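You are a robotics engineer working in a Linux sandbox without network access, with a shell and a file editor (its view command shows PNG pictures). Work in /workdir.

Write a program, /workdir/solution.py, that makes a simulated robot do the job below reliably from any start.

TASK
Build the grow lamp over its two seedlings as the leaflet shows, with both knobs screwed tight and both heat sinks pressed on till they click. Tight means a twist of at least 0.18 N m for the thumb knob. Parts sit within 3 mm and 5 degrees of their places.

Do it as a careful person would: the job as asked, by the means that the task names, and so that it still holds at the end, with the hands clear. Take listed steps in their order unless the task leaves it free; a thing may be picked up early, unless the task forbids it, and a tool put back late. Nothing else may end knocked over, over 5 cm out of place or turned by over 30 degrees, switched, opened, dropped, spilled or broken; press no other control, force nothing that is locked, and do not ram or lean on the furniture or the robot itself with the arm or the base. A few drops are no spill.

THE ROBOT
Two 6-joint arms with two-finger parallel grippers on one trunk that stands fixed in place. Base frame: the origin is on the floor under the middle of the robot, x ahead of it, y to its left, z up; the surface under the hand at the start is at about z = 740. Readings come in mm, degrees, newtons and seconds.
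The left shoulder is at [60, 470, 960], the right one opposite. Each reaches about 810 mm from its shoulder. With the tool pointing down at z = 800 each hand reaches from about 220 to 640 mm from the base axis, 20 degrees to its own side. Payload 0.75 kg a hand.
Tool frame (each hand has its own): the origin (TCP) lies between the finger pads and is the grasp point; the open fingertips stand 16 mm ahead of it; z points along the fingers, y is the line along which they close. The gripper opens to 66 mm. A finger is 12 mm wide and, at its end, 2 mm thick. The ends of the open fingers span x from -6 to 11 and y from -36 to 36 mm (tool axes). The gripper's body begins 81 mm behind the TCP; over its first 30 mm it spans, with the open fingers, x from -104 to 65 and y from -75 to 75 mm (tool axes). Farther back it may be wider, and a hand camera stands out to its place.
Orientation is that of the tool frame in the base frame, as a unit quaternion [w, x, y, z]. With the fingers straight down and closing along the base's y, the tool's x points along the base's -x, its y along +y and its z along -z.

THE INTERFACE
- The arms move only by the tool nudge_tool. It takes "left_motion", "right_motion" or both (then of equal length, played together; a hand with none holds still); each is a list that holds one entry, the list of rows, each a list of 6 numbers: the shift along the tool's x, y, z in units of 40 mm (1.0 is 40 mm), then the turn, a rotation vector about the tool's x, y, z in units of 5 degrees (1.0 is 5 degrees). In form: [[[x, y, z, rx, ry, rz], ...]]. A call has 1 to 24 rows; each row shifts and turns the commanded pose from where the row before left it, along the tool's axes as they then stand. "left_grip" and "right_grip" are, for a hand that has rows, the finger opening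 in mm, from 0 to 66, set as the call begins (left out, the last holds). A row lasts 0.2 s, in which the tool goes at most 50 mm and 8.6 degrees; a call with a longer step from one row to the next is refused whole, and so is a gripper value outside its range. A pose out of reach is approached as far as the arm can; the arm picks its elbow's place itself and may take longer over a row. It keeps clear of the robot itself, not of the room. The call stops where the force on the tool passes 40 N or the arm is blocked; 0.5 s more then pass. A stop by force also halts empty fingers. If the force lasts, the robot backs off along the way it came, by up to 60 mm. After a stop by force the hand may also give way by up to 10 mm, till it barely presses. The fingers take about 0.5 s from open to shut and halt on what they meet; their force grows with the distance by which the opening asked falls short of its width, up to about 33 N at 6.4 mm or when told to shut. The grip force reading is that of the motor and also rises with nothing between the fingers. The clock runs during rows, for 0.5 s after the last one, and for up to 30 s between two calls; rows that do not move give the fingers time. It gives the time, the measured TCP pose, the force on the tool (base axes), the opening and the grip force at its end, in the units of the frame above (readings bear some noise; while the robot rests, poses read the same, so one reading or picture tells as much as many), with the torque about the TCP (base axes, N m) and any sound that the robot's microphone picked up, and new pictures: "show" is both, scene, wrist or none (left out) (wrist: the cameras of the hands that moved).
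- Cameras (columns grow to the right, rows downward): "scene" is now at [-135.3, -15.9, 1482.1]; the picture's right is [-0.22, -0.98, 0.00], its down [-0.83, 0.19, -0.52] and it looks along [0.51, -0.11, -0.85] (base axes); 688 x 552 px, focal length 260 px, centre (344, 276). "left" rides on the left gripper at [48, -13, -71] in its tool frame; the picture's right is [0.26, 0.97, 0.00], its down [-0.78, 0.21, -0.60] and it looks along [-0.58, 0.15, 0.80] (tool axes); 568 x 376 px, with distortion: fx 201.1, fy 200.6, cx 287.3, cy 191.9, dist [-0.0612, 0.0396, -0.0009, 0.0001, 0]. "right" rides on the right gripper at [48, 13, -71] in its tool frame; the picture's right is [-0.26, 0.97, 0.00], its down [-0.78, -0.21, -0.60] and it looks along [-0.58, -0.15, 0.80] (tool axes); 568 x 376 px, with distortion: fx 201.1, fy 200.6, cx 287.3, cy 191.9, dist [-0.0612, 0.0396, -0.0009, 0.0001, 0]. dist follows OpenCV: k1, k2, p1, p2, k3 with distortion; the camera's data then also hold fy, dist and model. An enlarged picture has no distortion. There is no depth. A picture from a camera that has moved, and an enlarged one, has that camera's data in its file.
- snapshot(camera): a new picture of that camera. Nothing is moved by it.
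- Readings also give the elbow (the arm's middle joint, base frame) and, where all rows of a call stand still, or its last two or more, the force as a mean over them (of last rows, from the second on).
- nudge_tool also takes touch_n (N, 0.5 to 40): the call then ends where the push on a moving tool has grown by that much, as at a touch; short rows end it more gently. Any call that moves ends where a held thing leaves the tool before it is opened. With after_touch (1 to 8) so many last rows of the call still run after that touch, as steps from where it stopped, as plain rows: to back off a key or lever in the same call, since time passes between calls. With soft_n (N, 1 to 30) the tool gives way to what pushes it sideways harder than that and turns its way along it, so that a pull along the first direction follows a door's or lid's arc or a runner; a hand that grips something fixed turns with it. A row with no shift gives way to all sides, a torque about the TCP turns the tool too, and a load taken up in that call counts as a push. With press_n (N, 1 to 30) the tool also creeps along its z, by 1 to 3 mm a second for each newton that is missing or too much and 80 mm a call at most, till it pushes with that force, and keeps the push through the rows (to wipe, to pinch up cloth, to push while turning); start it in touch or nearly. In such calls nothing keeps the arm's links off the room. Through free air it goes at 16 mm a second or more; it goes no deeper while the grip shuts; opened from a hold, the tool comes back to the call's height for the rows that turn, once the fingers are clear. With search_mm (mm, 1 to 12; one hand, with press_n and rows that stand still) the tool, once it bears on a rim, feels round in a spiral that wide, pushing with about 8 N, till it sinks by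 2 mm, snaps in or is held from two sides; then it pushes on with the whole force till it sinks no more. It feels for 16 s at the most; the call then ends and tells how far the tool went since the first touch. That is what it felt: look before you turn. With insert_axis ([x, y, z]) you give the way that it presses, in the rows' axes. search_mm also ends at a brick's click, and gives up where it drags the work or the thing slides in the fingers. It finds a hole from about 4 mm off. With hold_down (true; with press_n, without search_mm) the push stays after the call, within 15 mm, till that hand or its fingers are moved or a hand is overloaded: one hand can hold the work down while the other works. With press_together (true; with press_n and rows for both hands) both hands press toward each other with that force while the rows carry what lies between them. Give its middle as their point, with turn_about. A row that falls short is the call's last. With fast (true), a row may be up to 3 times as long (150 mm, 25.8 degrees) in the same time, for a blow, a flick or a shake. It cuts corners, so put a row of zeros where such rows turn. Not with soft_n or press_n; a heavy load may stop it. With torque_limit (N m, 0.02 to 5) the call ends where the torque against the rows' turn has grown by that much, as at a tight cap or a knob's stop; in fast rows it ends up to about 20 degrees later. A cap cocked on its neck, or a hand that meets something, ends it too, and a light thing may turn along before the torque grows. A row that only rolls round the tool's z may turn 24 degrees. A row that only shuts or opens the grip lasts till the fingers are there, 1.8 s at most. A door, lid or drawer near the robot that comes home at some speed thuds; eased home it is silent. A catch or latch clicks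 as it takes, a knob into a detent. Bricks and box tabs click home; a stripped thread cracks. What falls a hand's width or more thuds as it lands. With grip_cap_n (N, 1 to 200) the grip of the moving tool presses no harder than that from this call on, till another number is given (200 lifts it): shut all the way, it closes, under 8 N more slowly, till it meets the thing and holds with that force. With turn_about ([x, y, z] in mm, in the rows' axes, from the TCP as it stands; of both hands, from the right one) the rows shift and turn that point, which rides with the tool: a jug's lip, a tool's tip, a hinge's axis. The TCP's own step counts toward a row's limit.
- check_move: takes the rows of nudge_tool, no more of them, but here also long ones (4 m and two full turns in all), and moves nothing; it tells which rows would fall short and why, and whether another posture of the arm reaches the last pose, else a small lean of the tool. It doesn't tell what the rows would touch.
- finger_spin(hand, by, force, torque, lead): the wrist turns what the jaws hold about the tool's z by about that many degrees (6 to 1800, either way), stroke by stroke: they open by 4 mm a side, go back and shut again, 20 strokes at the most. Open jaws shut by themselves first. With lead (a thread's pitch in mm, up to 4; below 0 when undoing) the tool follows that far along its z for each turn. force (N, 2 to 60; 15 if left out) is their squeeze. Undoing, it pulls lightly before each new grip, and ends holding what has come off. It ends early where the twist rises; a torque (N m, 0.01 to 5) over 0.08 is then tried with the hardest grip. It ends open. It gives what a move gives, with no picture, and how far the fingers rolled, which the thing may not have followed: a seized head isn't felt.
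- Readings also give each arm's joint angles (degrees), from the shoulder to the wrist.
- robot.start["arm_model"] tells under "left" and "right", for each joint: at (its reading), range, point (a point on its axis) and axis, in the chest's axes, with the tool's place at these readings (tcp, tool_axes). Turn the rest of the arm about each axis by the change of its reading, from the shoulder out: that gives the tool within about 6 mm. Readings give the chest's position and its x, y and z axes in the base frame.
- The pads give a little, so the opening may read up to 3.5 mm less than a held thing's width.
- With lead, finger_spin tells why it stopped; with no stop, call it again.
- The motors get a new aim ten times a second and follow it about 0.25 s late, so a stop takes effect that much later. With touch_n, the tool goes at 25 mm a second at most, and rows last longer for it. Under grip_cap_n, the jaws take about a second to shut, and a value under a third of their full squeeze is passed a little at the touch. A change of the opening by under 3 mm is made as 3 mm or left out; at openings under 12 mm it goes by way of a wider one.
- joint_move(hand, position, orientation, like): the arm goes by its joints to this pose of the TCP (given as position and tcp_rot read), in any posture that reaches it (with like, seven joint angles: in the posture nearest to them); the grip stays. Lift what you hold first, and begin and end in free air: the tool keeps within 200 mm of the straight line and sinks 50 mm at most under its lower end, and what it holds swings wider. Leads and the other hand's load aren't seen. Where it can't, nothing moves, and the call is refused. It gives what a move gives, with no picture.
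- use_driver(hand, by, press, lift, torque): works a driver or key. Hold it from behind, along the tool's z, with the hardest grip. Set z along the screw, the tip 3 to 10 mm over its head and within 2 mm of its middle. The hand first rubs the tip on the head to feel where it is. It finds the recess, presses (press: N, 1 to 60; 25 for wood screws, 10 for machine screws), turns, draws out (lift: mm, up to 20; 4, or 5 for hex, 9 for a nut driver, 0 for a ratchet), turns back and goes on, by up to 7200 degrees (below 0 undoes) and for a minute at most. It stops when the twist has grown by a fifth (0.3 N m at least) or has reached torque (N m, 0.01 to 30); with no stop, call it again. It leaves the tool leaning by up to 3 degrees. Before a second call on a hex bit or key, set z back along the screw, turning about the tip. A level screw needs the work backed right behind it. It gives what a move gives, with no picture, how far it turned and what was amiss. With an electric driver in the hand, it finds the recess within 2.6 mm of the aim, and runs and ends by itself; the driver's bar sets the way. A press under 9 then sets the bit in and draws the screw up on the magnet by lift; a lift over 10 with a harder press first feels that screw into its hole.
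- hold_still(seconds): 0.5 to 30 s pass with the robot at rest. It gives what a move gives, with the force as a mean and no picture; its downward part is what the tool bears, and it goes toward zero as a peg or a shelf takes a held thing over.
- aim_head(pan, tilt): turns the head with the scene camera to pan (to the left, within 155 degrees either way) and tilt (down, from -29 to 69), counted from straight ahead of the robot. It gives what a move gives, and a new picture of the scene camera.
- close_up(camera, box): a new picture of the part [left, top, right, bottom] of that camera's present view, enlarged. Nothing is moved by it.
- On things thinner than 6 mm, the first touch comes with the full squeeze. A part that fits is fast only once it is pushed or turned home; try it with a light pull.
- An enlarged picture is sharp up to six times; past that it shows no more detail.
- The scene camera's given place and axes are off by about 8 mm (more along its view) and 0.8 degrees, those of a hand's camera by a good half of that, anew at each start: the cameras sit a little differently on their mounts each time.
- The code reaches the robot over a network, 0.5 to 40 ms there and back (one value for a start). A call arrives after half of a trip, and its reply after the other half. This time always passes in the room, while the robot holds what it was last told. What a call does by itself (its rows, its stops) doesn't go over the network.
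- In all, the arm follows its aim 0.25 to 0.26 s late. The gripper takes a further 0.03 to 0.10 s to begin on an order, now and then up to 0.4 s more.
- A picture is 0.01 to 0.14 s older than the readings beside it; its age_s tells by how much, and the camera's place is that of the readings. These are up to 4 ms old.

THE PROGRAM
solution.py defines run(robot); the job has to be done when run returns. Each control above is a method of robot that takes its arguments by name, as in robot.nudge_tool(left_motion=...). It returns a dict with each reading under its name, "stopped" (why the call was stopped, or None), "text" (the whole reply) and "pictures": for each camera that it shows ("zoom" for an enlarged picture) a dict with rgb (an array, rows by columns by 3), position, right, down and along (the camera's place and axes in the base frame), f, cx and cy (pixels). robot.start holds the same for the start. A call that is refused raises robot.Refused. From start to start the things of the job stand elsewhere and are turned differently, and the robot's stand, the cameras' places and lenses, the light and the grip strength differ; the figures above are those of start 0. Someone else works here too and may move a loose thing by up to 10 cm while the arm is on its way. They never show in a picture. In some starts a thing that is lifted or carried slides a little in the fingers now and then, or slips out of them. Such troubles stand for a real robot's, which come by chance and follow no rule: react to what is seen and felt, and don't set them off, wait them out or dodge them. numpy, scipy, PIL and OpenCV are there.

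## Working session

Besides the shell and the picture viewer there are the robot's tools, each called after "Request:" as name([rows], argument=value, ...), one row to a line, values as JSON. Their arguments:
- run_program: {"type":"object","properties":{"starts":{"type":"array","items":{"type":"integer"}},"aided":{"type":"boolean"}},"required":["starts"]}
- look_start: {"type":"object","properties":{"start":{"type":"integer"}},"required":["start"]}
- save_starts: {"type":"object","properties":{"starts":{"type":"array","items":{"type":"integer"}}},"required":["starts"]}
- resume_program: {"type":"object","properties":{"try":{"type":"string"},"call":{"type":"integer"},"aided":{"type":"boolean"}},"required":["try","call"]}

Start 0 reads:
time: 0.0
left_position: [336.1, 111.4, 1026.4]
left_tcp_rot: [-0.004, 0.001, 1.0, 0.005]
left_force: [-0.1, 0.6, -1.2]
left_torque: [0.02, 0.03, 0.0]
left_finger_gap: 66.0
left_finger_force: 0.1
left_joint angles: [52.4, 19.2, 0.0, 70.2, 0.0, 91.3, 52.2]
left_elbow: [154.9, 346.9, 1224.1]
right_position: [307.8, -176.1, 1080.0]
right_tcp_rot: [-0.003, 0.0, 1.0, -0.004]
right_force: [0.4, 0.2, 0.0]
right_torque: [-0.01, 0.0, 0.03]
right_finger_gap: 66.0
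right_finger_force: 0.0
right_joint angles: [49.9, 5.4, 0.0, 79.5, -0.1, 95.7, 49.8]
right_elbow: [116.1, -403.0, 1252.8]
chest position: [-0.1, 0.0, 960.0]
chest axes: [[1.0, 0.0, 0.0], [0.0, 1.0, 0.0], [0.0, 0.0, 1.0]]
head pan, tilt: [-12.5, 58.7]
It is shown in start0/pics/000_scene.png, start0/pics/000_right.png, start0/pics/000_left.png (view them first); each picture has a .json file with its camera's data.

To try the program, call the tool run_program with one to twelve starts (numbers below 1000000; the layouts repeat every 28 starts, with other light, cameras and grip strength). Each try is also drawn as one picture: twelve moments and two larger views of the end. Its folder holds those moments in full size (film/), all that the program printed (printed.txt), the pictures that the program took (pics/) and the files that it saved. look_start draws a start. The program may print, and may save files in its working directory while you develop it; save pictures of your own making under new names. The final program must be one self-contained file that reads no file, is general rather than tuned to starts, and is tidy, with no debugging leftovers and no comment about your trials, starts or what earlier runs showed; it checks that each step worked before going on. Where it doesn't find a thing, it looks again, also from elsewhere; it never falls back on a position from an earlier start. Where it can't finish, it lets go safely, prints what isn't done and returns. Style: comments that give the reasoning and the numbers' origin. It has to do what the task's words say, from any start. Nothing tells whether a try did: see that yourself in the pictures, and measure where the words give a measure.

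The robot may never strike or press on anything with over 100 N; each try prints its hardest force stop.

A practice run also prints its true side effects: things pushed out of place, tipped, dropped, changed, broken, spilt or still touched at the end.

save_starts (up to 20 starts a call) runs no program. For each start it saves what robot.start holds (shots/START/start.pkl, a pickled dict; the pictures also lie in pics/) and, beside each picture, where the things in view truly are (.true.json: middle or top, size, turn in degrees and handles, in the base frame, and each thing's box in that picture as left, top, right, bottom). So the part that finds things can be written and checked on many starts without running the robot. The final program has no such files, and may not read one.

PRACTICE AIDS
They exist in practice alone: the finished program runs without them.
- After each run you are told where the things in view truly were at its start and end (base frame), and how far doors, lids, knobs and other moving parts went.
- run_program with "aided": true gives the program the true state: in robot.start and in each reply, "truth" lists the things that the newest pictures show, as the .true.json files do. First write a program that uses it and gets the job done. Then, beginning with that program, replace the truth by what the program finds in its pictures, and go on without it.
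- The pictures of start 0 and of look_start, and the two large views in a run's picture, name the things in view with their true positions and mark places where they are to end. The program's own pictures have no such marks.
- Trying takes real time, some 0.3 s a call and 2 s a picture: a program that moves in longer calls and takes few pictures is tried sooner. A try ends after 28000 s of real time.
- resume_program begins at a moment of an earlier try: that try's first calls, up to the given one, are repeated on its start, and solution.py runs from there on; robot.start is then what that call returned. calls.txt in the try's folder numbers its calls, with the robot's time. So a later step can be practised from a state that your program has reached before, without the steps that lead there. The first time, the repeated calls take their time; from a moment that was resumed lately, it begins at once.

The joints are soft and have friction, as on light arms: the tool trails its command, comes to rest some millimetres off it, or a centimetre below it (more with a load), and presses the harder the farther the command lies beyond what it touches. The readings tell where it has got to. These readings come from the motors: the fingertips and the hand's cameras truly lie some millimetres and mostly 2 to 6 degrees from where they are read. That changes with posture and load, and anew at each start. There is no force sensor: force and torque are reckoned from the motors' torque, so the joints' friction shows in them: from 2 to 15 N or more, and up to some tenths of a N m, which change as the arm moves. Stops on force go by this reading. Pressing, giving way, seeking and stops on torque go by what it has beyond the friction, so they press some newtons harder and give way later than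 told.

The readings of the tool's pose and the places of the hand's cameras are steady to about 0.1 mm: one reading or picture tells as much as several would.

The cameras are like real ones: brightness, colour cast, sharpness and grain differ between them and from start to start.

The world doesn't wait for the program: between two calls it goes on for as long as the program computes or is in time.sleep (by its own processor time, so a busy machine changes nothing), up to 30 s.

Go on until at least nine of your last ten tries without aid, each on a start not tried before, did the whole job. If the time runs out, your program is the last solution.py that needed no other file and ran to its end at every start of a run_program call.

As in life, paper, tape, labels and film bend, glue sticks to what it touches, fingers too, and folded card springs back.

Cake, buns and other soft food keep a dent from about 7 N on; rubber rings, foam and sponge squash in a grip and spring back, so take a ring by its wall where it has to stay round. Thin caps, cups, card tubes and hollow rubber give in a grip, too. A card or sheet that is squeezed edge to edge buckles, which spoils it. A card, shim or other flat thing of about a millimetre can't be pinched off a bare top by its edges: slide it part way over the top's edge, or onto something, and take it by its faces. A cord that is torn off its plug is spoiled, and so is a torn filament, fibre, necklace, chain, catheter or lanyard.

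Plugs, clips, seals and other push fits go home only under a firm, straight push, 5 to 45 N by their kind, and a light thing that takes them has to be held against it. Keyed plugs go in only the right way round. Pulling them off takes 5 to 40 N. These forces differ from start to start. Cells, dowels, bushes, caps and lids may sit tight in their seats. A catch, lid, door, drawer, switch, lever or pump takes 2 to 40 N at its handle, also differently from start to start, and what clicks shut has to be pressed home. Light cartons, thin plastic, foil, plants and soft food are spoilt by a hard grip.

```bash
cd /workdir; ls -laR . | head -50; cat start0/pics/*.json
```

```text
.:
total 16
drwxr-xr-x  4 agent agent 4096 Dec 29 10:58 .
drwxr-xr-x 22 root  root  4096 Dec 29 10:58 ..
drwxr-xr-x  2 agent agent 4096 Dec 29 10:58 pics
drwxr-xr-x  3 agent agent 4096 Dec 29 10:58 start0

./pics:
total 8
drwxr-xr-x 2 agent agent 4096 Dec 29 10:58 .
drwxr-xr-x 4 agent agent 4096 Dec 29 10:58 ..

./start0:
total 12
drwxr-xr-x 3 agent agent 4096 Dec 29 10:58 .
drwxr-xr-x 4 agent agent 4096 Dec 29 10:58 ..
drwxr-xr-x 2 agent agent 4096 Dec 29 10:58 pics

./start0/pics:
total 1172
drwxr-xr-x 2 agent agent   4096 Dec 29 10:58 .
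drwxr-xr-x 3 agent agent   4096 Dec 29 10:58 ..
-rw-r--r-- 1 agent agent    274 Jan  1  1970 000_left.json
-rw-r--r-- 1 agent agent 329717 Jan  1  1970 000_left.png
-rw-r--r-- 1 agent agent    276 Jan  1  1970 000_right.json
-rw-r--r-- 1 agent agent 290637 Jan  1  1970 000_right.png
-rw-r--r-- 1 agent agent    198 Jan  1  1970 000_scene.json
-rw-r--r-- 1 agent agent 556616 Jan  1  1970 000_scene.png
{"position": [288.5, 97.2, 1098.3], "right": [-0.2533, 0.9674, 0.0109], "down": [0.7811, 0.1979, 0.5923], "along": [0.5709, 0.1585, -0.8057], "f": 201.1, "cx": 287.3, "cy": 191.9, "fy": 200.6, "dist": [-0.0612, 0.0396, -0.0009, 0.0001, 0], "model": "radial", "age_s": 0.043}{"position": [259.8, -162.2, 1150.5], "right": [0.256, 0.9667, -0.0105], "down": [0.7786, -0.1996, 0.595], "along": [0.5731, -0.1605, -0.8036], "f": 201.1, "cx": 287.3, "cy": 191.9, "fy": 200.6, "dist": [-0.0612, 0.0396, -0.0009, 0.0001, 0], "model": "radial", "age_s": 0.041}{"position": [-135.3, -15.9, 1482.1], "right": [-0.2168, -0.9762, 0.0], "down": [-0.8343, 0.1853, -0.5192], "along": [0.5068, -0.1126, -0.8547], "f": 259.6, "cx": 344.0, "cy": 276.0, "age_s": 0.048}
```

View /workdir/start0/pics/000_scene.png

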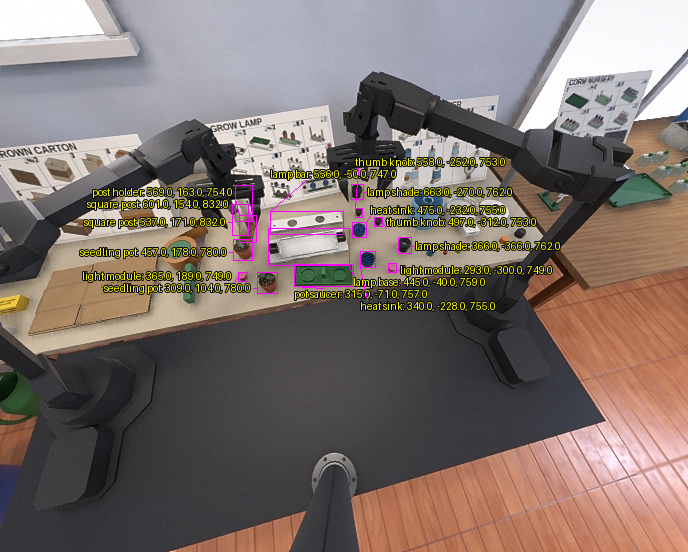

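View /workdir/start0/pics/000_right.png

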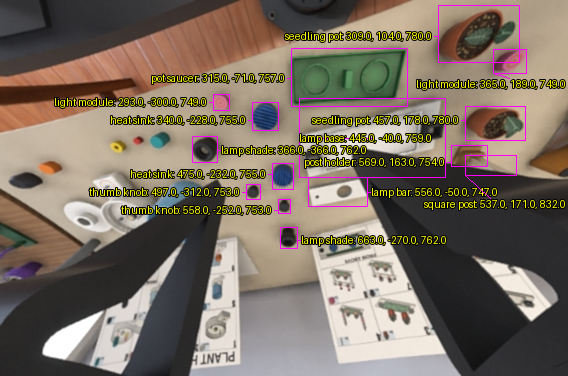

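View /workdir/start0/pics/000_left.png

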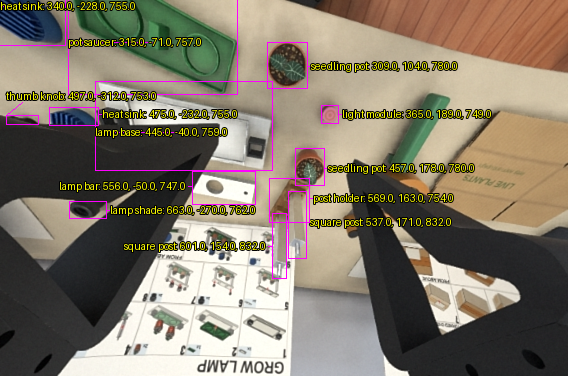

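Request:
save_starts(starts=[0,1,2,3,4,5,6,7,8,9,10,11,12,13,14,15,16,17,18,19])

```text
shots/0: start.pkl, pics/000_scene.true.json, pics/000_right.true.json, pics/000_left.true.json
shots/1: start.pkl, pics/000_scene.true.json, pics/000_right.true.json, pics/000_left.true.json
shots/2: start.pkl, pics/000_scene.true.json, pics/000_right.true.json, pics/000_left.true.json
shots/3: start.pkl, pics/000_scene.true.json, pics/000_right.true.json, pics/000_left.true.json
shots/4: start.pkl, pics/000_scene.true.json, pics/000_right.true.json, pics/000_left.true.json
shots/5: start.pkl, pics/000_scene.true.json, pics/000_right.true.json, pics/000_left.true.json
shots/6: start.pkl, pics/000_scene.true.json, pics/000_right.true.json, pics/000_left.true.json
shots/7: start.pkl, pics/000_scene.true.json, pics/000_right.true.json, pics/000_left.true.json
shots/8: start.pkl, pics/000_scene.true.json, pics/000_right.true.json, pics/000_left.true.json
shots/9: start.pkl, pics/000_scene.true.json, pics/000_right.true.json, pics/000_left.true.json
shots/10: start.pkl, pics/000_scene.true.json, pics/000_right.true.json, pics/000_left.true.json
shots/11: start.pkl, pics/000_scene.true.json, pics/000_right.true.json, pics/000_left.true.json
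shots/12: start.pkl, pics/000_scene.true.json, pics/000_right.true.json, pics/000_left.true.json
shots/13: start.pkl, pics/000_scene.true.json, pics/000_right.true.json, pics/000_left.true.json
shots/14: start.pkl, pics/000_scene.true.json, pics/000_right.true.json, pics/000_left.true.json
shots/15: start.pkl, pics/000_scene.true.json, pics/000_right.true.json, pics/000_left.true.json
shots/16: start.pkl, pics/000_scene.true.json, pics/000_right.true.json, pics/000_left.true.json
shots/17: start.pkl, pics/000_scene.true.json, pics/000_right.true.json, pics/000_left.true.json
shots/18: start.pkl, pics/000_scene.true.json, pics/000_right.true.json, pics/000_left.true.json
shots/19: start.pkl, pics/000_scene.true.json, pics/000_right.true.json, pics/000_left.true.json
```

Request:
look_start(start=1)

```text
time: 0.0
left_position: [320.7, 151.1, 1044.2]
left_tcp_rot: [-0.003, 0.0, 1.0, 0.004]
left_force: [0.1, 0.0, -0.8]
left_torque: [0.01, 0.03, -0.02]
left_finger_gap: 66.0
left_finger_force: 0.1
left_joint angles: [50.7, 10.7, 0.0, 79.2, 0.0, 90.7, 50.7]
left_elbow: [132.0, 381.9, 1244.0]
right_position: [343.3, -85.2, 980.9]
right_tcp_rot: [-0.004, -0.001, 1.0, -0.006]
right_force: [0.5, 0.6, 0.1]
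right_torque: [-0.02, 0.0, -0.02]
right_finger_gap: 66.0
right_finger_force: 0.1
right_joint angles: [53.6, 25.3, 0.0, 69.6, 0.0, 86.0, 53.5]
right_elbow: [168.0, -324.0, 1206.1]
chest position: [0.2, -0.0, 960.0]
chest axes: [[1.0, 0.0, 0.0], [0.0, 1.0, 0.0], [0.0, 0.0, 1.0]]
head pan, tilt: [3.5, 53.3]
pictures: runs/002_start1/pics/000_scene.png, runs/002_start1/pics/000_right.png, runs/002_start1/pics/000_left.png
```

```bash
cd /workdir; python3 -c "
import json
for c in ['scene']:
    d=json.load(open(f'shots/0/pics/000_{c}.true.json'))
    for x in (d if isinstance(d,list) else d.items()): print(x)
"; python3 -c "
import pickle
d=pickle.load(open('/workdir/shots/0/start.pkl','rb'))
for k,v in d.items():
    if k=='pictures':
        for kk,vv in v.items(): print(kk,{a:(b.shape if a=='rgb' else b) for a,b in vv.items()})
    else: print(k,v)
"; nproc; free -g; python3 -V; pip list 2>/dev/null
```

```text
('time_s', 0.0)
('things', [{'name': 'lamp base', 'centre': [445.0, -40.0, 759.0], 'size': [272.0, 100.0, 38.0], 'yaw': -90.0, 'tilt': 0, 'foot_top_z': [740.0, 778.0], 'box': [268, 228, 349, 265]}, {'name': 'pot saucer', 'centre': [315.0, -71.0, 757.0], 'size': [190.0, 76.0, 34.0], 'yaw': -102.0, 'tilt': 0, 'foot_top_z': [740.0, 774.0], 'handles': [[315.0, -71.0, 764.0]], 'box': [294, 264, 353, 286]}, {'name': 'lamp bar', 'centre': [556.0, -50.0, 747.0], 'size': [268.0, 52.0, 14.0], 'yaw': -91.0, 'tilt': 0, 'foot_top_z': [740.0, 754.0], 'box': [270, 211, 343, 234]}, {'name': 'square post', 'centre': [537.0, 171.0, 832.0], 'size': [20.0, 20.0, 164.0], 'yaw': -104.0, 'tilt': 0, 'foot_top_z': [750.0, 914.0], 'box': [232, 204, 248, 235]}, {'name': 'seedling pot', 'centre': [309.0, 104.0, 780.0], 'size': [53.0, 53.0, 80.0], 'yaw': 62.0, 'tilt': 0, 'foot_top_z': [740.0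, 820.0], 'box': [257, 272, 277, 293]}, {'name': 'lamp shade', 'centre': [663.0, -270.0, 762.0], 'size': [46.0, 46.0, 44.0], 'yaw': -71.0, 'tilt': 0, 'foot_top_z': [740.0, 784.0], 'box': [351, 184, 363, 199]}, {'name': 'light module', 'centre': [365.0, 189.0, 749.0], 'size': [26.0, 26.0, 18.0], 'yaw': 5.0, 'tilt': 0, 'foot_top_z': [740.0, 758.0], 'box': [238, 272, 247, 281]}, {'name': 'square post', 'centre': [601.0, 154.0, 832.0], 'size': [20.0, 20.0, 164.0], 'yaw': -104.0, 'tilt': 0, 'foot_top_z': [750.0, 914.0], 'box': [235, 185, 252, 221]}, {'name': 'seedling pot', 'centre': [457.0, 178.0, 780.0], 'size': [53.0, 53.0, 80.0], 'yaw': -167.0, 'tilt': 0, 'foot_top_z': [740.0, 820.0], 'box': [233, 239, 252, 260]}, {'name': 'lamp shade', 'centre': [366.0, -366.0, 762.0], 'size': [46.0, 46.0, 44.0], 'yaw': 135.0, 'tilt': 0, 'foot_top_z': [740.0, 784.0], 'box': [398, 237, 411, 253]}, {'name': 'light module', 'centre': [293.0, -300.0, 749.0], 'size': [26.0, 26.0, 18.0], 'yaw': 141.0, 'tilt': 0, 'foot_top_z': [740.0, 758.0], 'box': [388, 263, 396, 272]}, {'name': 'thumb knob', 'centre': [497.0, -312.0, 753.0], 'size': [29.0, 29.0, 26.0], 'yaw': 81.0, 'tilt': 0, 'foot_top_z': [740.0, 766.0], 'box': [374, 217, 382, 226]}, {'name': 'heat sink', 'centre': [475.0, -232.0, 755.0], 'size': [48.0, 48.0, 31.0], 'yaw': -110.0, 'tilt': 0, 'foot_top_z': [740.0, 771.0], 'box': [352, 222, 366, 237]}, {'name': 'thumb knob', 'centre': [558.0, -252.0, 753.0], 'size': [29.0, 29.0, 26.0], 'yaw': 113.0, 'tilt': 0, 'foot_top_z': [740.0, 766.0], 'box': [355, 208, 362, 217]}, {'name': 'heat sink', 'centre': [340.0, -228.0, 755.0], 'size': [48.0, 48.0, 31.0], 'yaw': 150.0, 'tilt': 0, 'foot_top_z': [740.0, 771.0], 'box': [360, 251, 375, 267]}, {'name': 'post holder', 'centre': [569.0, 163.0, 754.0], 'size':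 [44.0, 116.0, 28.0], 'yaw': -104.0, 'tilt': 0, 'foot_top_z': [740.0, 768.0], 'box': [239, 215, 256, 242]}])
stopped None
text time: 0.0
left_position: [336.1, 111.4, 1026.4]
left_tcp_rot: [-0.004, 0.001, 1.0, 0.005]
left_force: [-0.1, 0.6, -1.2]
left_torque: [0.02, 0.03, 0.0]
left_finger_gap: 66.0
left_finger_force: 0.1
left_joint angles: [52.4, 19.2, 0.0, 70.2, 0.0, 91.3, 52.2]
left_elbow: [154.9, 346.9, 1224.1]
right_position: [307.8, -176.1, 1080.0]
right_tcp_rot: [-0.003, 0.0, 1.0, -0.004]
right_force: [0.4, 0.2, 0.0]
right_torque: [-0.01, 0.0, 0.03]
right_finger_gap: 66.0
right_finger_force: 0.0
right_joint angles: [49.9, 5.4, 0.0, 79.5, -0.1, 95.7, 49.8]
right_elbow: [116.1, -403.0, 1252.8]
chest position: [-0.1, 0.0, 960.0]
chest axes: [[1.0, 0.0, 0.0], [0.0, 1.0, 0.0], [0.0, 0.0, 1.0]]
head pan, tilt: [-12.5, 58.7]
time 0.0
left_position [336.1, 111.4, 1026.4]
left_tcp_rot [-0.004, 0.001, 1.0, 0.005]
left_force [-0.1, 0.6, -1.2]
left_torque [0.02, 0.03, 0.0]
left_finger_gap 66.0
left_finger_force 0.1
left_joint angles [52.4, 19.2, 0.0, 70.2, 0.0, 91.3, 52.2]
left_elbow [154.9, 346.9, 1224.1]
right_position [307.8, -176.1, 1080.0]
right_tcp_rot [-0.003, 0.0, 1.0, -0.004]
right_force [0.4, 0.2, 0.0]
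right_torque [-0.01, 0.0, 0.03]
right_finger_gap 66.0
right_finger_force 0.0
right_joint angles [49.9, 5.4, 0.0, 79.5, -0.1, 95.7, 49.8]
right_elbow [116.1, -403.0, 1252.8]
chest position [-0.1, 0.0, 960.0]
chest axes [[1.0, 0.0, 0.0], [0.0, 1.0, 0.0], [0.0, 0.0, 1.0]]
head pan, tilt [-12.5, 58.7]
scene {'position': array([-135.3,  -15.9, 1482.1]), 'right': array([-0.2168, -0.9762,  0.    ]), 'down': array([-0.8343,  0.1853, -0.5192]), 'along': array([ 0.5068, -0.1126, -0.8547]), 'f': 259.6, 'cx': 344.0, 'cy': 276.0, 'age_s': 0.048, 'rgb': (552, 688, 3)}
right {'position': array([ 259.8, -162.2, 1150.5]), 'right': array([ 0.256 ,  0.9667, -0.0105]), 'down': array([ 0.7786, -0.1996,  0.595 ]), 'along': array([ 0.5731, -0.1605, -0.8036]), 'f': 201.1, 'cx': 287.3, 'cy': 191.9, 'fy': 200.6, 'dist': array([-0.0612,  0.0396, -0.0009,  0.0001,  0.    ]), 'model': 'radial', 'age_s': 0.041, 'rgb': (376, 568, 3)}
left {'position': array([ 288.5,   97.2, 1098.3]), 'right': array([-0.2533,  0.9674,  0.0109]), 'down': array([0.7811, 0.1979, 0.5923]), 'along': array([ 0.5709,  0.1585, -0.8057]), 'f': 201.1, 'cx': 287.3, 'cy': 191.9, 'fy': 200.6, 'dist': array([-0.0612,  0.0396, -0.0009,  0.0001,  0.    ]), 'model': 'radial', 'age_s': 0.043, 'rgb': (376, 568, 3)}
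arm_model {'left': {'at': [52.39, 19.25, 0.0, 70.25, 0.02, 91.28, 52.22], 'range': [[-175.0, 175.0], [-104.0, 70.0], [0.0, 0.0], [2.0, 178.0], [-175.0, 175.0], [-105.0, 126.0], [-175.0, 175.0]], 'point': [[60.0, 470.0, -48.1], [60.0, 470.0, 0.0], [60.0, 470.0, 0.0], [154.7, 347.1, 263.6], [276.7, 188.7, 265.4], [337.7, 109.5, 266.2], [336.8, 110.5, 161.5]], 'axis': [[0.0, 0.0, -1.0], [0.7922, 0.6102, 0.0], [0.0, 0.0, 0.0], [0.7922, 0.6102, 0.0], [-0.6102, 0.7922, -0.0088], [0.7922, 0.6102, -0.0004], [0.0085, -0.0104, 0.9999]], 'slides': [False, False, False, False, False, False, False], 'tcp': [336.1, 111.5, 66.5], 'tool_axes': [[-1.0, 0.0022, 0.0077], [0.0023, 0.9999, 0.0104], [-0.0077, 0.0104, -0.9999]]}, 'right': {'at': [49.92, 5.39, 0.0, 79.51, -0.07, 95.65, 49.84], 'range': [[-175.0, 175.0], [-104.0, 70.0], [0.0, 0.0], [2.0, 178.0], [-175.0, 175.0], [-105.0, 126.0], [-175.0, 175.0]], 'point': [[60.0, -470.0, -48.0], [60.0, -470.0, 0.0], [60.0, -470.0, 0.0], [116.3, -403.1, 293.1], [244.6, -250.7, 310.9], [308.7, -174.4, 319.8], [308.1, -175.3, 215.0]], 'axis': [[0.0, 0.0, 1.0], [-0.7652, 0.6438, 0.0], [0.0, 0.0, 0.0], [-0.7652, 0.6438, 0.0], [0.6413, 0.7621, 0.0889], [-0.7651, 0.6439, -0.0013], [-0.0052, -0.0082, -1.0]], 'slides': [False, False, False, False, False, False, False], 'tcp': [307.7, -176.1, 120.0], 'tool_axes': [[-1.0, -0.0005, 0.0044], [-0.0006, 1.0, -0.0082], [-0.0044, -0.0082, -1.0]]}}
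2
               total        used        free      shared  buff/cache   available
Mem:               3           0           3           0           0           3
Swap:              0           0           0
Python 3.13.15
```

View /workdir/runs/002_start1/pics/000_scene.png

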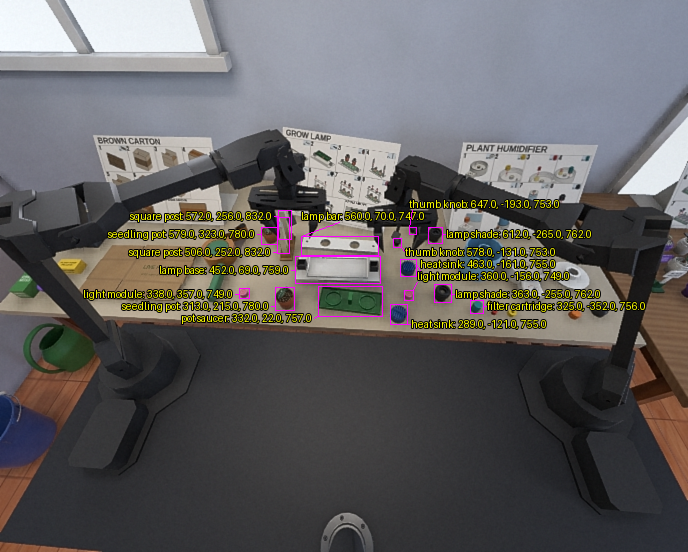

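Request:
save_starts(starts=[20,21,22,23,24,25,26,27,28,29,30,31,32,33,34,35,36,37,38,39])

```text
shots/20: start.pkl, pics/000_scene.true.json, pics/000_right.true.json, pics/000_left.true.json
shots/21: start.pkl, pics/000_scene.true.json, pics/000_right.true.json, pics/000_left.true.json
shots/22: start.pkl, pics/000_scene.true.json, pics/000_right.true.json, pics/000_left.true.json
shots/23: start.pkl, pics/000_scene.true.json, pics/000_right.true.json, pics/000_left.true.json
shots/24: start.pkl, pics/000_scene.true.json, pics/000_right.true.json, pics/000_left.true.json
shots/25: start.pkl, pics/000_scene.true.json, pics/000_right.true.json, pics/000_left.true.json
shots/26: start.pkl, pics/000_scene.true.json, pics/000_right.true.json, pics/000_left.true.json
shots/27: start.pkl, pics/000_scene.true.json, pics/000_right.true.json, pics/000_left.true.json
shots/28: start.pkl, pics/000_scene.true.json, pics/000_right.true.json, pics/000_left.true.json
shots/29: start.pkl, pics/000_scene.true.json, pics/000_right.true.json, pics/000_left.true.json
shots/30: start.pkl, pics/000_scene.true.json, pics/000_right.true.json, pics/000_left.true.json
shots/31: start.pkl, pics/000_scene.true.json, pics/000_right.true.json, pics/000_left.true.json
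shots/32: start.pkl, pics/000_scene.true.json, pics/000_right.true.json, pics/000_left.true.json
shots/33: start.pkl, pics/000_scene.true.json, pics/000_right.true.json, pics/000_left.true.json
shots/34: start.pkl, pics/000_scene.true.json, pics/000_right.true.json, pics/000_left.true.json
shots/35: start.pkl, pics/000_scene.true.json, pics/000_right.true.json, pics/000_left.true.json
shots/36: start.pkl, pics/000_scene.true.json, pics/000_right.true.json, pics/000_left.true.json
shots/37: start.pkl, pics/000_scene.true.json, pics/000_right.true.json, pics/000_left.true.json
shots/38: start.pkl, pics/000_scene.true.json, pics/000_right.true.json, pics/000_left.true.json
shots/39: start.pkl, pics/000_scene.true.json, pics/000_right.true.json, pics/000_left.true.json
```

```bash
cd /workdir; cat > lay.py <<'E'
import json,pickle,sys
import numpy as np
from collections import defaultdict
for s in range(40):
    d=json.load(open(f'shots/{s}/pics/000_scene.true.json'))['things']
    st=pickle.load(open(f'shots/{s}/start.pkl','rb'))
    g=defaultdict(list)
    for t in d: g[t['name']].append((int(t['centre'][0]),int(t['centre'][1]),int(t['yaw'])))
    print(s,'z0',d[0]['foot_top_z'][0],'cam',st['pictures']['scene']['position'],st['head pan, tilt'],st['chest position'],st['left_position'],st['right_position'])
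    print('    ',' '.join(f"{k.split()[-1]}{v}" for k,v in sorted(g.items())).replace(', ',','))
E
python3 lay.py; python3 -c "
import numpy,scipy,cv2,PIL;print(numpy.__version__,scipy.__version__,cv2.__version__,PIL.__version__)
import importlib
for m in ['matplotlib','torch','sklearn','numba','skimage','mujoco']:
    try: importlib.import_module(m);print(m,'ok')
    except Exception as e: print(m,'no')
"; which gcc g++ cc
```

```text
0 z0 740.0 cam [-135.3  -15.9 1482.1] [-12.5, 58.7] [-0.1, 0.0, 960.0] [336.1, 111.4, 1026.4] [307.8, -176.1, 1080.0]
     sink[(475,-232,-110),(340,-228,150)] bar[(556,-50,-91)] base[(445,-40,-90)] shade[(663,-270,-71),(366,-366,135)] module[(365,189,5),(293,-300,141)] holder[(569,163,-104)] saucer[(315,-71,-102)] pot[(309,104,62),(457,178,-167)] post[(537,171,-104),(601,154,-104)] knob[(497,-312,81),(558,-252,113)]
1 z0 740.0 cam [-127.     4.9 1489.4] [3.5, 53.3] [0.2, -0.0, 960.0] [320.7, 151.1, 1044.2] [343.3, -85.2, 980.9]
     cartridge[(325,-352,90)] sink[(463,-161,65),(289,-121,81)] bar[(560,70,-93)] base[(452,69,-89)] shade[(612,-265,-177),(363,-255,131)] module[(338,357,132),(360,-156,130)] saucer[(332,22,-94)] pot[(579,323,5),(313,215,146)] post[(506,252,-86),(572,256,-86)] knob[(578,-131,29),(647,-193,-163)]
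2 z0 740.0 cam [-117.5  -11.4 1504.1] [-7.2, 43.4] [0.0, -0.1, 960.0] [273.3, 96.9, 1072.6] [358.2, -215.9, 1056.7]
     cartridge[(325,-452,90)] sink[(410,-212,25),(442,-300,-99)] bar[(574,-6,-88)] base[(439,-19,-89)] shade[(559,-379,-19),(331,-265,-18)] module[(337,197,146),(319,-203,109)] saucer[(327,-31,-88)] pot[(305,125,47),(425,212,4)] post[(523,194,-64),(583,223,-64)] knob[(580,-311,6),(556,-193,-101)]
3 z0 740.0 cam [-120.7   17.6 1500.7] [11.6, 45.6] [0.0, -0.2, 959.8] [347.2, 234.0, 1052.7] [287.0, -42.8, 1066.0]
     sink[(338,-180,169),(565,-111,-12)] bar[(571,133,-91)] base[(437,107,-97)] shade[(551,-217,116),(321,-103,-99)] module[(279,366,138),(284,-12,-74)] holder[(459,309,-84)] saucer[(304,140,83)] pot[(593,385,-64),(400,389,-90)] post[(426,305,-84),(492,312,-84)] knob[(380,-106,-6),(448,-104,-39)]
4 z0 740.0 cam [-117.8   18.4 1505.9] [11.6, 42.3] [0.0, -0.1, 959.9] [358.8, 215.3, 1039.0] [283.9, -62.2, 1064.7]
     sink[(426,-88,-167),(335,-39,-43)] bar[(555,110,-90)] base[(444,117,-86)] shade[(317,-192,-129),(640,-170,163)] module[(620,253,-169),(365,-127,-109)] holder[(492,340,-89)] saucer[(309,113,-86)] pot[(368,354,41),(611,348,-48)] post[(459,339,-89),(525,340,-89)] knob[(418,-243,-99),(606,-75,128)]
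5 z0 740.0 cam [-1.3270e+02  5.0000e-01  1.4828e+03] [0.5, 58.2] [0.0, 0.2, 960.1] [342.3, 91.1, 1010.8] [374.3, -263.6, 1059.8]
     sink[(543,-421,-162),(368,-276,-135)] bar[(571,-92,-86)] base[(435,-81,-92)] shade[(649,-401,75),(471,-338,178)] module[(509,177,140),(295,-304,-38)] holder[(489,113,-82)] saucer[(302,-116,-95)] pot[(310,194,-42),(326,55,-122)] post[(457,108,-82),(522,118,-82)] knob[(440,-404,28),(347,-422,116)]
6 z0 740.0 cam [-128.6    6.7 1487.7] [4.9, 54.5] [-0.0, 0.0, 960.0] [381.5, 321.1, 1036.4] [351.3, -46.9, 1023.2]
     gun[(449,514,2)] sink[(394,-117,0),(328,34,-43)] bar[(586,81,-99)] base[(447,113,-96)] shade[(468,-230,-113),(307,-52,-103)] module[(642,372,-60),(328,-171,-44)] saucer[(315,184,-83)] pot[(298,364,16),(446,342,155)] post[(545,304,-96),(611,297,-96)] knob[(634,-99,-84),(491,-75,38)]
7 z0 740.0 cam [-130.3  -12.2 1486.5] [-9.0, 55.4] [0.1, -0.0, 960.0] [333.0, 121.0, 1019.9] [440.5, -248.9, 977.1]
     sink[(381,-290,-158),(535,-353,-11)] tank[(485,-482,90)] bar[(596,-31,-95)] base[(437,-20,-91)] shade[(302,-305,-37),(684,-322,156)] module[(321,107,-151),(333,-215,71)] saucer[(318,-30,-89)] pot[(452,192,-169),(553,233,-102)] post[(537,156,-86),(603,161,-86)] knob[(569,-247,169),(477,-284,-176)]
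8 z0 740.0 cam [-125.     9.7 1492.6] [6.8, 51.0] [-0.2, -0.2, 959.8] [318.6, 153.7, 1021.9] [372.7, -189.0, 983.2]
     cartridge[(325,-402,90)] sink[(389,-252,-110),(342,-130,-130)] bar[(598,-34,-94)] base[(451,15,-91)] shade[(485,-321,14),(700,-200,26)] module[(275,209,78),(454,-160,23)] saucer[(322,21,-88)] pot[(410,237,-172),(543,292,95)] post[(497,201,-93),(563,197,-93)] knob[(508,-258,147),(611,-225,-133)]
9 z0 740.0 cam [-124.6   16.1 1494.3] [11.0, 49.9] [-0.0, 0.0, 959.9] [345.4, 236.5, 1066.4] [352.3, -27.3, 954.2]
     cartridge[(375,-302,90)] sink[(397,-83,-86),(621,-162,-170)] bar[(628,130,-87)] base[(495,110,-90)] shade[(616,-60,-98),(537,-108,52)] module[(372,414,107),(458,-70,-156)] saucer[(367,100,-86)] pot[(351,290,122),(445,381,62)] post[(539,339,-109),(601,317,-109)] knob[(321,-61,84),(489,-188,-23)]
10 z0 740.0 cam [-136.2   -9.9 1480.1] [-7.9, 60.3] [-0.0, 0.1, 960.1] [346.4, 73.2, 1008.6] [369.6, -196.5, 1021.1]
     sink[(485,-377,107),(375,-358,-38)] bar[(556,-56,-92)] base[(448,-32,-95)] shade[(583,-240,-154),(698,-357,140)] module[(338,239,95),(401,-259,56)] holder[(550,181,-88)] saucer[(302,50,-90)] pot[(400,151,-87),(404,235,-9)] post[(517,180,-88),(583,182,-88)] knob[(496,-253,101),(349,-223,-90)]
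11 z0 740.0 cam [-123.9  -13.6 1494.8] [-9.2, 49.5] [-0.1, 0.0, 959.9] [330.8, 127.0, 1028.8] [361.0, -210.6, 981.7]
     cartridge[(325,-402,90)] sink[(305,-140,-102),(349,-218,135)] bar[(555,10,-90)] base[(444,-23,-86)] shade[(508,-208,117),(467,-329,97)] module[(416,172,-29),(285,145,60)] saucer[(308,9,-84)] pot[(497,300,-82),(326,212,-158)] post[(528,207,-100),(593,196,-100)] knob[(613,1,-105),(598,-297,-125)]
12 z0 740.0 cam [-122.8   -9.7 1495.5] [-6.5, 49.1] [-0.1, -0.0, 960.1] [328.5, 132.6, 988.4] [335.8, -111.2, 1037.9]
     sink[(408,-286,50),(566,-140,-64)] bar[(619,64,-87)] base[(496,66,-88)] shade[(623,-240,-129),(701,-216,175)] module[(446,297,40),(493,-218,-88)] holder[(570,265,-98)] saucer[(381,105,-86)] pot[(514,341,9),(356,301,54)] post[(537,269,-98),(602,260,-98)] knob[(653,-154,-177),(371,-79,56)]
13 z0 740.0 cam [-134.8  -19.  1483.3] [-14.7, 57.8] [-0.1, -0.0, 960.0] [280.6, 72.4, 1055.4] [429.1, -325.9, 993.4]
     sink[(327,-365,-1),(327,49,-83)] tank[(485,-532,90)] bar[(570,-87,-83)] base[(435,-77,-89)] shade[(453,-419,63),(492,-287,6)] module[(258,49,30),(315,-251,2)] saucer[(303,-101,81)] pot[(332,141,-36),(426,141,86)] post[(501,150,-88),(567,152,-88)] knob[(582,-397,-47),(391,-294,-4)]
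14 z0 740.0 cam [-126.4   22.3 1494. ] [15.6, 50.1] [0.0, 0.0, 960.1] [423.6, 255.2, 997.0] [351.9, -37.3, 1013.3]
     sink[(429,-60,-9),(351,-158,-65)] bar[(620,98,-102)] base[(500,124,-89)] shade[(622,-97,-119),(489,-210,117)] module[(327,351,-74),(367,-28,96)] holder[(560,311,-91)] saucer[(371,110,-82)] pot[(611,384,-88),(347,280,-49)] post[(527,312,-91),(593,311,-91)] knob[(552,-91,-176),(623,-163,-114)]
15 z0 740.0 cam [-129.1    3.1 1479.3] [2.3, 57.5] [-0.3, 0.0, 959.9] [324.4, 142.7, 1042.6] [277.2, -85.8, 1057.2]
     sink[(519,-196,-41),(415,-191,-57)] bar[(573,16,-82)] base[(446,12,-96)] shade[(350,-282,125),(698,-180,56)] module[(310,161,-44),(257,156,103)] holder[(529,215,-95)] saucer[(325,10,-90)] pot[(299,228,-175),(426,299,-168)] post[(496,218,-95),(562,212,-95)] knob[(275,-153,0),(568,-304,101)]
16 z0 740.0 cam [-127.9    2.6 1488.2] [1.9, 54.1] [-0.0, -0.0, 959.9] [406.5, 258.3, 1039.9] [337.7, -107.2, 1023.6]
     sink[(445,-229,165),(338,-67,89)] bar[(562,79,-89)] base[(434,56,-88)] shade[(590,-289,139),(408,-144,21)] module[(493,298,-63),(293,-160,-61)] holder[(601,270,-80)] saucer[(307,78,-84)] pot[(321,331,137),(408,258,-172)] post[(569,265,-80),(634,276,-80)] knob[(566,-149,100),(353,-241,-43)]
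17 z0 740.0 cam [-116.1    1.8 1505.3] [1.1, 42.7] [-0.0, 0.1, 960.1] [321.6, 148.6, 1051.5] [279.7, -75.4, 1073.6]
     sink[(333,-123,85),(323,-251,-104)] bar[(555,10,-90)] base[(455,27,-89)] shade[(580,-219,77),(455,-280,43)] module[(552,288,178),(510,-174,127)] holder[(583,198,-88)] saucer[(317,40,-79)] pot[(364,228,-16),(629,281,-35)] post[(550,197,-88),(616,199,-88)] knob[(599,-330,-153),(412,-202,107)]
18 z0 740.0 cam [-137.8   -7.  1478.3] [-5.8, 61.8] [0.1, 0.1, 960.0] [310.9, 171.1, 1073.3] [273.0, -98.6, 1079.7]
     sink[(399,-180,-37),(307,-220,-153)] bar[(571,71,-88)] base[(456,19,-93)] shade[(611,-201,115),(697,-280,-109)] module[(296,183,142),(338,-313,-140)] holder[(552,248,-92)] saucer[(320,-22,-79)] pot[(334,268,3),(417,254,-149)] post[(519,250,-92),(585,247,-92)] knob[(491,-218,-102),(586,-287,-19)]
19 z0 740.0 cam [-128.6  -17.7 1489.7] [-12.7, 53.1] [0.1, 0.0, 960.0] [276.3, 89.0, 1071.6] [322.8, -146.1, 1031.7]
     cartridge[(325,-452,90)] sink[(439,-279,-103),(480,-372,-169)] bar[(574,-27,-92)] base[(453,-25,-86)] shade[(353,-283,-113),(541,-251,150)] module[(418,152,-2),(315,-378,-134)] saucer[(310,-60,-94)] pot[(315,208,57),(403,239,-75)] post[(585,153,-76),(650,169,-76)] knob[(325,-204,75),(583,-345,90)]
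20 z0 740.0 cam [-121.8   -6.6 1496.5] [-4.4, 48.4] [-0.1, -0.1, 960.0] [322.2, 147.2, 1016.5] [320.8, -149.7, 1026.4]
     cartridge[(375,-402,90)] sink[(450,-271,160),(362,-235,176)] bar[(616,70,-92)] base[(495,10,-90)] shade[(656,-245,137),(575,-185,-74)] module[(357,247,84),(358,-132,-36)] saucer[(353,9,-86)] pot[(450,234,-81),(693,284,0)] post[(538,266,-83),(604,273,-83)] knob[(490,-206,-15),(520,-332,22)]
21 z0 740.0 cam [-125.6  -10.9 1491.8] [-7.6, 51.5] [0.1, 0.1, 960.1] [285.4, 52.8, 1064.4] [320.8, -149.9, 1048.7]
     cartridge[(325,-402,90)] sink[(411,-207,-163),(533,-325,163)] bar[(543,3,-87)] base[(431,-16,-93)] shade[(414,-280,106),(583,-194,-87)] module[(278,-111,-24),(668,-251,131)] saucer[(302,52,95)] pot[(301,236,-152),(504,286,156)] post[(480,206,-93),(546,203,-93)] knob[(744,-218,-31),(290,-185,119)]
22 z0 740.0 cam [-123.4    5.6 1494.2] [3.8, 50.0] [0.0, 0.1, 960.1] [381.1, 172.4, 980.1] [326.7, -137.1, 1000.4]
     cartridge[(325,-302,90)] sink[(283,-49,-81),(288,-170,-84)] bar[(604,91,-90)] base[(445,92,-92)] shade[(580,-238,-90),(617,-163,80)] module[(425,-94,93),(488,-162,19)] saucer[(304,100,-85)] pot[(394,374,68),(305,292,-54)] post[(520,376,-125),(574,338,-125)] knob[(363,-128,-135),(526,-110,3)]
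23 z0 740.0 cam [-132.4   -1.9 1483.3] [-1.4, 57.9] [-0.0, -0.1, 959.9] [348.9, 231.9, 1074.9] [343.1, -85.7, 1010.0]
     cartridge[(325,-352,90)] sink[(299,-101,125),(391,-228,-21)] bar[(603,47,-91)] base[(445,41,-84)] shade[(530,-159,116),(626,-251,-14)] module[(338,240,36),(257,-34,74)] saucer[(325,60,-90)] pot[(347,312,-143),(458,343,-21)] post[(547,263,-61),(605,295,-61)] knob[(501,-234,-90),(419,-140,-97)]
24 z0 740.0 cam [-127.8   17.4 1490.6] [12.4, 52.4] [-0.0, 0.0, 959.9] [371.8, 304.6, 1008.7] [347.5, -68.6, 1025.8]
     sink[(314,-85,-51),(318,-248,89)] bar[(536,90,-83)] base[(418,112,-90)] shade[(580,-106,-52),(452,-222,17)] module[(401,290,-172),(342,-174,50)] holder[(543,298,-92)] saucer[(297,102,-96)] pot[(290,324,-124),(393,364,33)] post[(510,299,-92),(576,297,-92)] knob[(645,-177,159),(467,-96,148)]
25 z0 740.0 cam [-1.2790e+02 -1.2000e+00  1.4881e+03] [-0.8, 54.2] [-0.1, 0.1, 960.1] [353.5, 4.0, 954.0] [347.0, -355.2, 1082.6]
     sink[(503,-412,98),(294,-262,176)] bar[(545,-69,-92)] base[(438,-152,-90)] shade[(583,-305,86),(623,-420,-122)] module[(264,66,-175),(409,-324,37)] holder[(535,115,-95)] saucer[(325,-90,-90)] pot[(502,191,73),(343,73,-48)] post[(502,118,-95),(568,112,-95)] knob[(468,-337,-30),(322,-397,49)]
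26 z0 740.0 cam [-118.5    5.3 1501.6] [3.4, 45.1] [-0.2, 0.2, 959.8] [340.6, 242.6, 1002.9] [283.4, -60.3, 1049.4]
     sink[(532,-133,128),(328,-41,175)] bar[(541,76,-89)] base[(435,108,-87)] shade[(403,-79,6),(284,-150,13)] module[(267,255,145),(414,-243,-121)] holder[(552,322,-69)] saucer[(313,110,-91)] pot[(318,379,-116),(434,340,122)] post[(521,310,-69),(583,334,-69)] knob[(631,-134,66),(441,-192,173)]
27 z0 740.0 cam [-136.4  -20.6 1482.1] [-16.3, 58.7] [0.1, 0.0, 960.1] [377.2, 180.3, 1001.1] [312.5, -730.9, 1005.7]
     ring[(415,-555,90)] sink[(441,-204,101),(413,-307,-141)] bar[(682,-117,-80)] base[(555,-54,-91)] shade[(737,-307,140),(620,-307,-170)] module[(455,242,37),(526,-277,179)] saucer[(407,-51,-87)] pot[(428,153,-32),(524,147,170)] post[(621,203,-99),(686,192,-99)] knob[(501,-222,-177),(478,-363,-85)]
28 z0 740.0 cam [-129.5  -20.  1489.2] [-14.4, 53.4] [-0.0, 0.0, 960.1] [333.5, 119.6, 1038.3] [341.1, -242.3, 1040.9]
     cartridge[(325,-452,90)] sink[(475,-232,-110),(340,-228,150)] bar[(556,-49,-91)] base[(445,-40,-90)] shade[(663,-270,-71),(366,-365,135)] module[(365,189,5),(293,-299,141)] saucer[(315,-71,-102)] pot[(309,104,62),(457,178,-167)] post[(537,171,-104),(601,155,-104)] knob[(497,-312,81),(558,-252,113)]
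29 z0 740.0 cam [-122.5   18.7 1498.3] [12.4, 47.2] [-0.1, -0.1, 960.0] [354.7, 222.4, 1044.2] [279.4, -77.3, 1039.5]
     sink[(463,-161,65),(289,-121,81)] bar[(560,70,-93)] base[(452,69,-89)] shade[(612,-265,-177),(363,-255,131)] module[(338,357,132),(360,-156,130)] holder[(539,254,-86)] saucer[(332,22,-94)] pot[(579,323,5),(313,215,146)] post[(506,252,-86),(572,256,-86)] knob[(578,-131,29),(647,-193,-163)]
30 z0 740.0 cam [-126.7   -5.2 1489.8] [-3.6, 53.0] [0.1, 0.0, 959.9] [333.6, 119.5, 1033.2] [372.6, -190.2, 1017.8]
     sink[(410,-212,25),(442,-300,-99)] bar[(574,-6,-88)] base[(439,-19,-89)] shade[(559,-379,-19),(331,-265,-18)] module[(337,197,146),(319,-203,109)] holder[(553,209,-64)] saucer[(327,-30,-88)] pot[(305,125,47),(425,213,4)] post[(523,194,-64),(582,223,-64)] knob[(580,-311,6),(556,-193,-101)]
31 z0 740.0 cam [-121.8   -3.1 1496.2] [-2.1, 48.6] [-0.0, -0.0, 960.0] [436.1, 333.7, 1017.8] [349.5, -55.6, 1018.9]
     sink[(338,-180,169),(565,-111,-12)] bar[(571,133,-91)] base[(437,107,-97)] shade[(551,-217,116),(321,-103,-99)] module[(279,366,138),(284,-12,-74)] holder[(459,309,-84)] saucer[(304,140,83)] pot[(593,385,-64),(400,389,-90)] post[(426,305,-84),(492,312,-84)] knob[(380,-106,-6),(448,-104,-39)]
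32 z0 740.0 cam [-133.3   18.5 1484.7] [14.1, 56.7] [-0.2, -0.0, 960.0] [336.6, 248.8, 1077.5] [340.3, -99.8, 1035.7]
     cartridge[(325,-302,90)] sink[(426,-87,-167),(335,-39,-43)] bar[(555,110,-90)] base[(444,117,-86)] shade[(317,-192,-129),(641,-169,163)] module[(620,253,-169),(365,-127,-109)] saucer[(309,114,-86)] pot[(368,354,41),(611,349,-48)] post[(459,339,-89),(525,341,-89)] knob[(418,-243,-99),(606,-75,128)]
33 z0 740.0 cam [-128.2  -23.9 1492.1] [-16.9, 51.3] [-0.1, -0.1, 960.0] [286.1, 48.8, 1063.8] [363.8, -288.8, 1014.2]
     cartridge[(325,-502,90)] sink[(543,-421,-162),(368,-276,-135)] bar[(571,-92,-86)] base[(435,-81,-92)] shade[(649,-401,75),(471,-338,178)] module[(509,177,140),(295,-304,-38)] saucer[(302,-116,-95)] pot[(310,194,-42),(326,55,-122)] post[(457,108,-82),(522,118,-82)] knob[(440,-404,28),(347,-422,116)]
34 z0 740.0 cam [-118.     7.7 1502.6] [5.0, 44.4] [0.0, 0.1, 960.0] [342.5, 283.4, 1076.5] [351.7, -37.2, 954.2]
     cartridge[(325,-302,90)] sink[(394,-117,0),(328,34,-43)] bar[(586,81,-99)] base[(447,113,-96)] shade[(468,-230,-113),(307,-52,-103)] module[(642,372,-60),(328,-171,-44)] saucer[(315,184,-83)] pot[(298,364,16),(446,342,155)] post[(545,304,-96),(611,297,-96)] knob[(634,-99,-84),(491,-75,38)]
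2.3.5 1.16.1 4.12.0 12.3.0
matplotlib no
torch no
sklearn no
numba no
skimage no
mujoco okTraceback (most recent call last):
  File "/workdir/lay.py", line 8, in <module>
    for t in d: g[t['name']].append((int(t['centre'][0]),int(t['centre'][1]),int(t['yaw'])))
                                                                                 ~^^^^^^^
KeyError: 'yaw'
which: no gcc in (/usr/local/sbin:/usr/local/bin:/usr/sbin:/usr/bin:/sbin:/bin)
which: no g++ in (/usr/local/sbin:/usr/local/bin:/usr/sbin:/usr/bin:/sbin:/bin)
which: no cc in (/usr/local/sbin:/usr/local/bin:/usr/sbin:/usr/bin:/sbin:/bin)
```

```bash
cd /workdir; cat > solution.py <<'E'
import numpy as np
def run(robot):
    print(robot.start.keys())
    print([a for a in dir(robot) if not a.startswith('_')])
    # leaflet from the hand camera
    r=robot.close_up(camera='left',box=[60,210,310,376])
    print(r['text']); print({k:v for k,v in r['pictures']['zoom'].items() if k!='rgb'}, r['pictures']['zoom']['rgb'].shape)
    rows=[[0,1.0,-0.3,0,0,0]]*5
    rowsr=[[0,-1.0,-0.3,0,0,0]]*5
    r=robot.nudge_tool(left_motion=[rows],right_motion=[rowsr],show='both')
    print(r['text'])
    r=robot.aim_head(pan=0,tilt=45)
    print(r['text'])
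    for box in ([260,130,400,242],[260,130,330,186],[320,130,390,186],[260,180,330,236],[320,180,390,236],[290,240,410,336],[230,240,350,336],[380,240,500,336]):
        r=robot.close_up(camera='scene',box=box)
        print(r['text'], r['pictures']['zoom']['rgb'].shape)
E
```

```text
(no output)
```

Request:
run_program(starts=[0], aided=true)

```text
start 0: the program ran to its end; ended at 3 s after 11 calls; force stops 0; side effects: none; picture: runs/004_start0/film.png
truly, at the start (base frame, mm): lamp base middle [445.0, -40.0, 759.0], turned -90.0 degrees; pot saucer middle [315.0, -71.0, 757.0], turned -102.0 degrees; lamp bar middle [556.0, -50.0, 747.0], turned -91.0 degrees; square post middle [537.0, 171.0, 832.0], turned -104.0 degrees; seedling pot middle [309.0, 104.0, 780.0], turned 62.0 degrees; lamp shade middle [663.0, -270.0, 762.0], turned -71.0 degrees; light module middle [365.0, 189.0, 749.0], turned 5.0 degrees; square post middle [601.0, 154.0, 832.0], turned -104.0 degrees; seedling pot middle [457.0, 178.0, 780.0], turned -167.0 degrees; lamp shade middle [366.0, -366.0, 762.0], turned 135.0 degrees; light module middle [293.0, -300.0, 749.0], turned 141.0 degrees; thumb knob middle [497.0, -312.0, 753.0], turned 81.0 degrees; heat sink middle [475.0, -232.0, 755.0], turned -110.0 degrees; thumb knob middle [558.0, -252.0, 753.0], turned 113.0 degrees; heat sink middle [340.0, -228.0, 755.0], turned 150.0 degrees; post holder middle [569.0, 163.0, 754.0], turned -104.0 degrees
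truly, at the end (base frame, mm): lamp base middle [445.0, -40.0, 759.0], turned -90.0 degrees; pot saucer middle [315.0, -71.0, 757.0], turned -102.0 degrees; lamp bar middle [556.0, -50.0, 747.0], turned -91.0 degrees; square post middle [537.0, 171.0, 832.0], turned -104.0 degrees; seedling pot middle [309.0, 104.0, 780.0], turned 62.0 degrees; lamp shade middle [663.0, -270.0, 762.0], turned -71.0 degrees; light module middle [365.0, 189.0, 749.0], turned 5.0 degrees; square post middle [601.0, 154.0, 832.0], turned -104.0 degrees; seedling pot middle [457.0, 178.0, 780.0], turned -167.0 degrees; lamp shade middle [366.0, -366.0, 762.0], turned 135.0 degrees; light module middle [293.0, -300.0, 749.0], turned 141.0 degrees; thumb knob middle [497.0, -312.0, 753.0], turned 81.0 degrees; heat sink middle [475.0, -232.0, 755.0], turned -110.0 degrees; thumb knob middle [558.0, -252.0, 753.0], turned 113.0 degrees; heat sink middle [340.0, -228.0, 755.0], turned 150.0 degrees; green tape gun middle [449.0, 364.0, 769.0], turned 2.0 degrees
ger_gap', 'right_finger_force', 'right_joint angles', 'right_elbow', 'chest position', 'chest axes', 'head pan, tilt', 'truth', 'pictures', 'arm_model'])
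['Refused', 'start']
2.20 times; it has an f, cx and cy of its own
{'position': array([ 288.5,   97.2, 1098.4]), 'right': array([-0.2533,  0.9674,  0.0109]), 'down': array([0.7811, 0.1979, 0.5923]), 'along': array([ 0.5709,  0.1585, -0.8057]), 'f': 442.1, 'cx': 511.3, 'cy': -40.0, 'age_s': 0.016} (377, 568, 3)
time: 1.6
left_position: [340.1, 308.3, 1085.0]
left_tcp_rot: [-0.006, 0.001, 1.0, 0.002]
left_force: [7.1, -3.3, 3.5]
left_torque: [-0.08, -0.23, 0.05]
left_finger_gap: 66.0
left_finger_force: 0.0
left_joint angles: [29.9, -6.2, 0.0, 92.4, 0.2, 94.6, 29.7]
left_elbow: [82.9, 457.0, 1264.9]
right_position: [312.5, -373.3, 1138.1]
right_tcp_rot: [-0.005, -0.001, 1.0, -0.002]
right_force: [8.6, 3.1, 5.2]
right_torque: [0.04, -0.21, -0.04]
right_finger_gap: 66.0
right_finger_force: 0.0
right_joint angles: [20.9, -14.7, 0.0, 90.7, 0.0, 104.6, 20.8]
right_elbow: [43.1, -476.9, 1265.0]
left joints allow a turn about the tool's z of: [200.0, -140.0]
right joints allow a turn about the tool's z of: [150.0, -190.0]
chest position: [-0.1, 0.0, 960.0]
chest axes: [[1.0, 0.0, 0.0], [0.0, 1.0, 0.0], [0.0, 0.0, 1.0]]
head pan, tilt: [-12.5, 58.7]
time: 2.8
left_position: [339.8, 310.0, 1084.4]
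left_tcp_rot: [-0.008, 0.0, 1.0, 0.002]
left_force: [6.3, -4.8, 1.6]
left_torque: [-0.05, -0.22, 0.03]
left_finger_gap: 66.0
left_finger_force: 0.1
left_joint angles: [29.6, -6.4, 0.0, 92.6, 0.3, 94.7, 29.5]
left_elbow: [82.9, 457.0, 1264.9]
right_position: [311.7, -374.3, 1138.3]
right_tcp_rot: [-0.006, 0.0, 1.0, -0.002]
right_force: [7.3, 4.2, 4.1]
right_torque: [0.04, -0.26, -0.03]
right_finger_gap: 66.0
right_finger_force: 0.2
right_joint angles: [20.7, -14.8, 0.0, 90.8, 0.1, 104.8, 20.7]
right_elbow: [41.9, -477.1, 1265.0]
chest position: [-0.1, 0.0, 960.0]
chest axes: [[1.0, 0.0, 0.0], [0.0, 1.0, 0.0], [0.0, 0.0, 1.0]]
head pan, tilt: [0.0, 45.0]
4.91 times; it has an f, cx and cy of its own (552, 688, 3)
9.83 times; it has an f, cx and cy of its own (552, 688, 3)
9.83 times; it has an f, cx and cy of its own (552, 688, 3)
9.83 times; it has an f, cx and cy of its own (552, 688, 3)
9.83 times; it has an f, cx and cy of its own (552, 688, 3)
5.73 times; it has an f, cx and cy of its own (552, 688, 3)
5.73 times; it has an f, cx and cy of its own (552, 688, 3)
5.73 times; it has an f, cx and cy of its own (552, 688, 3)
```

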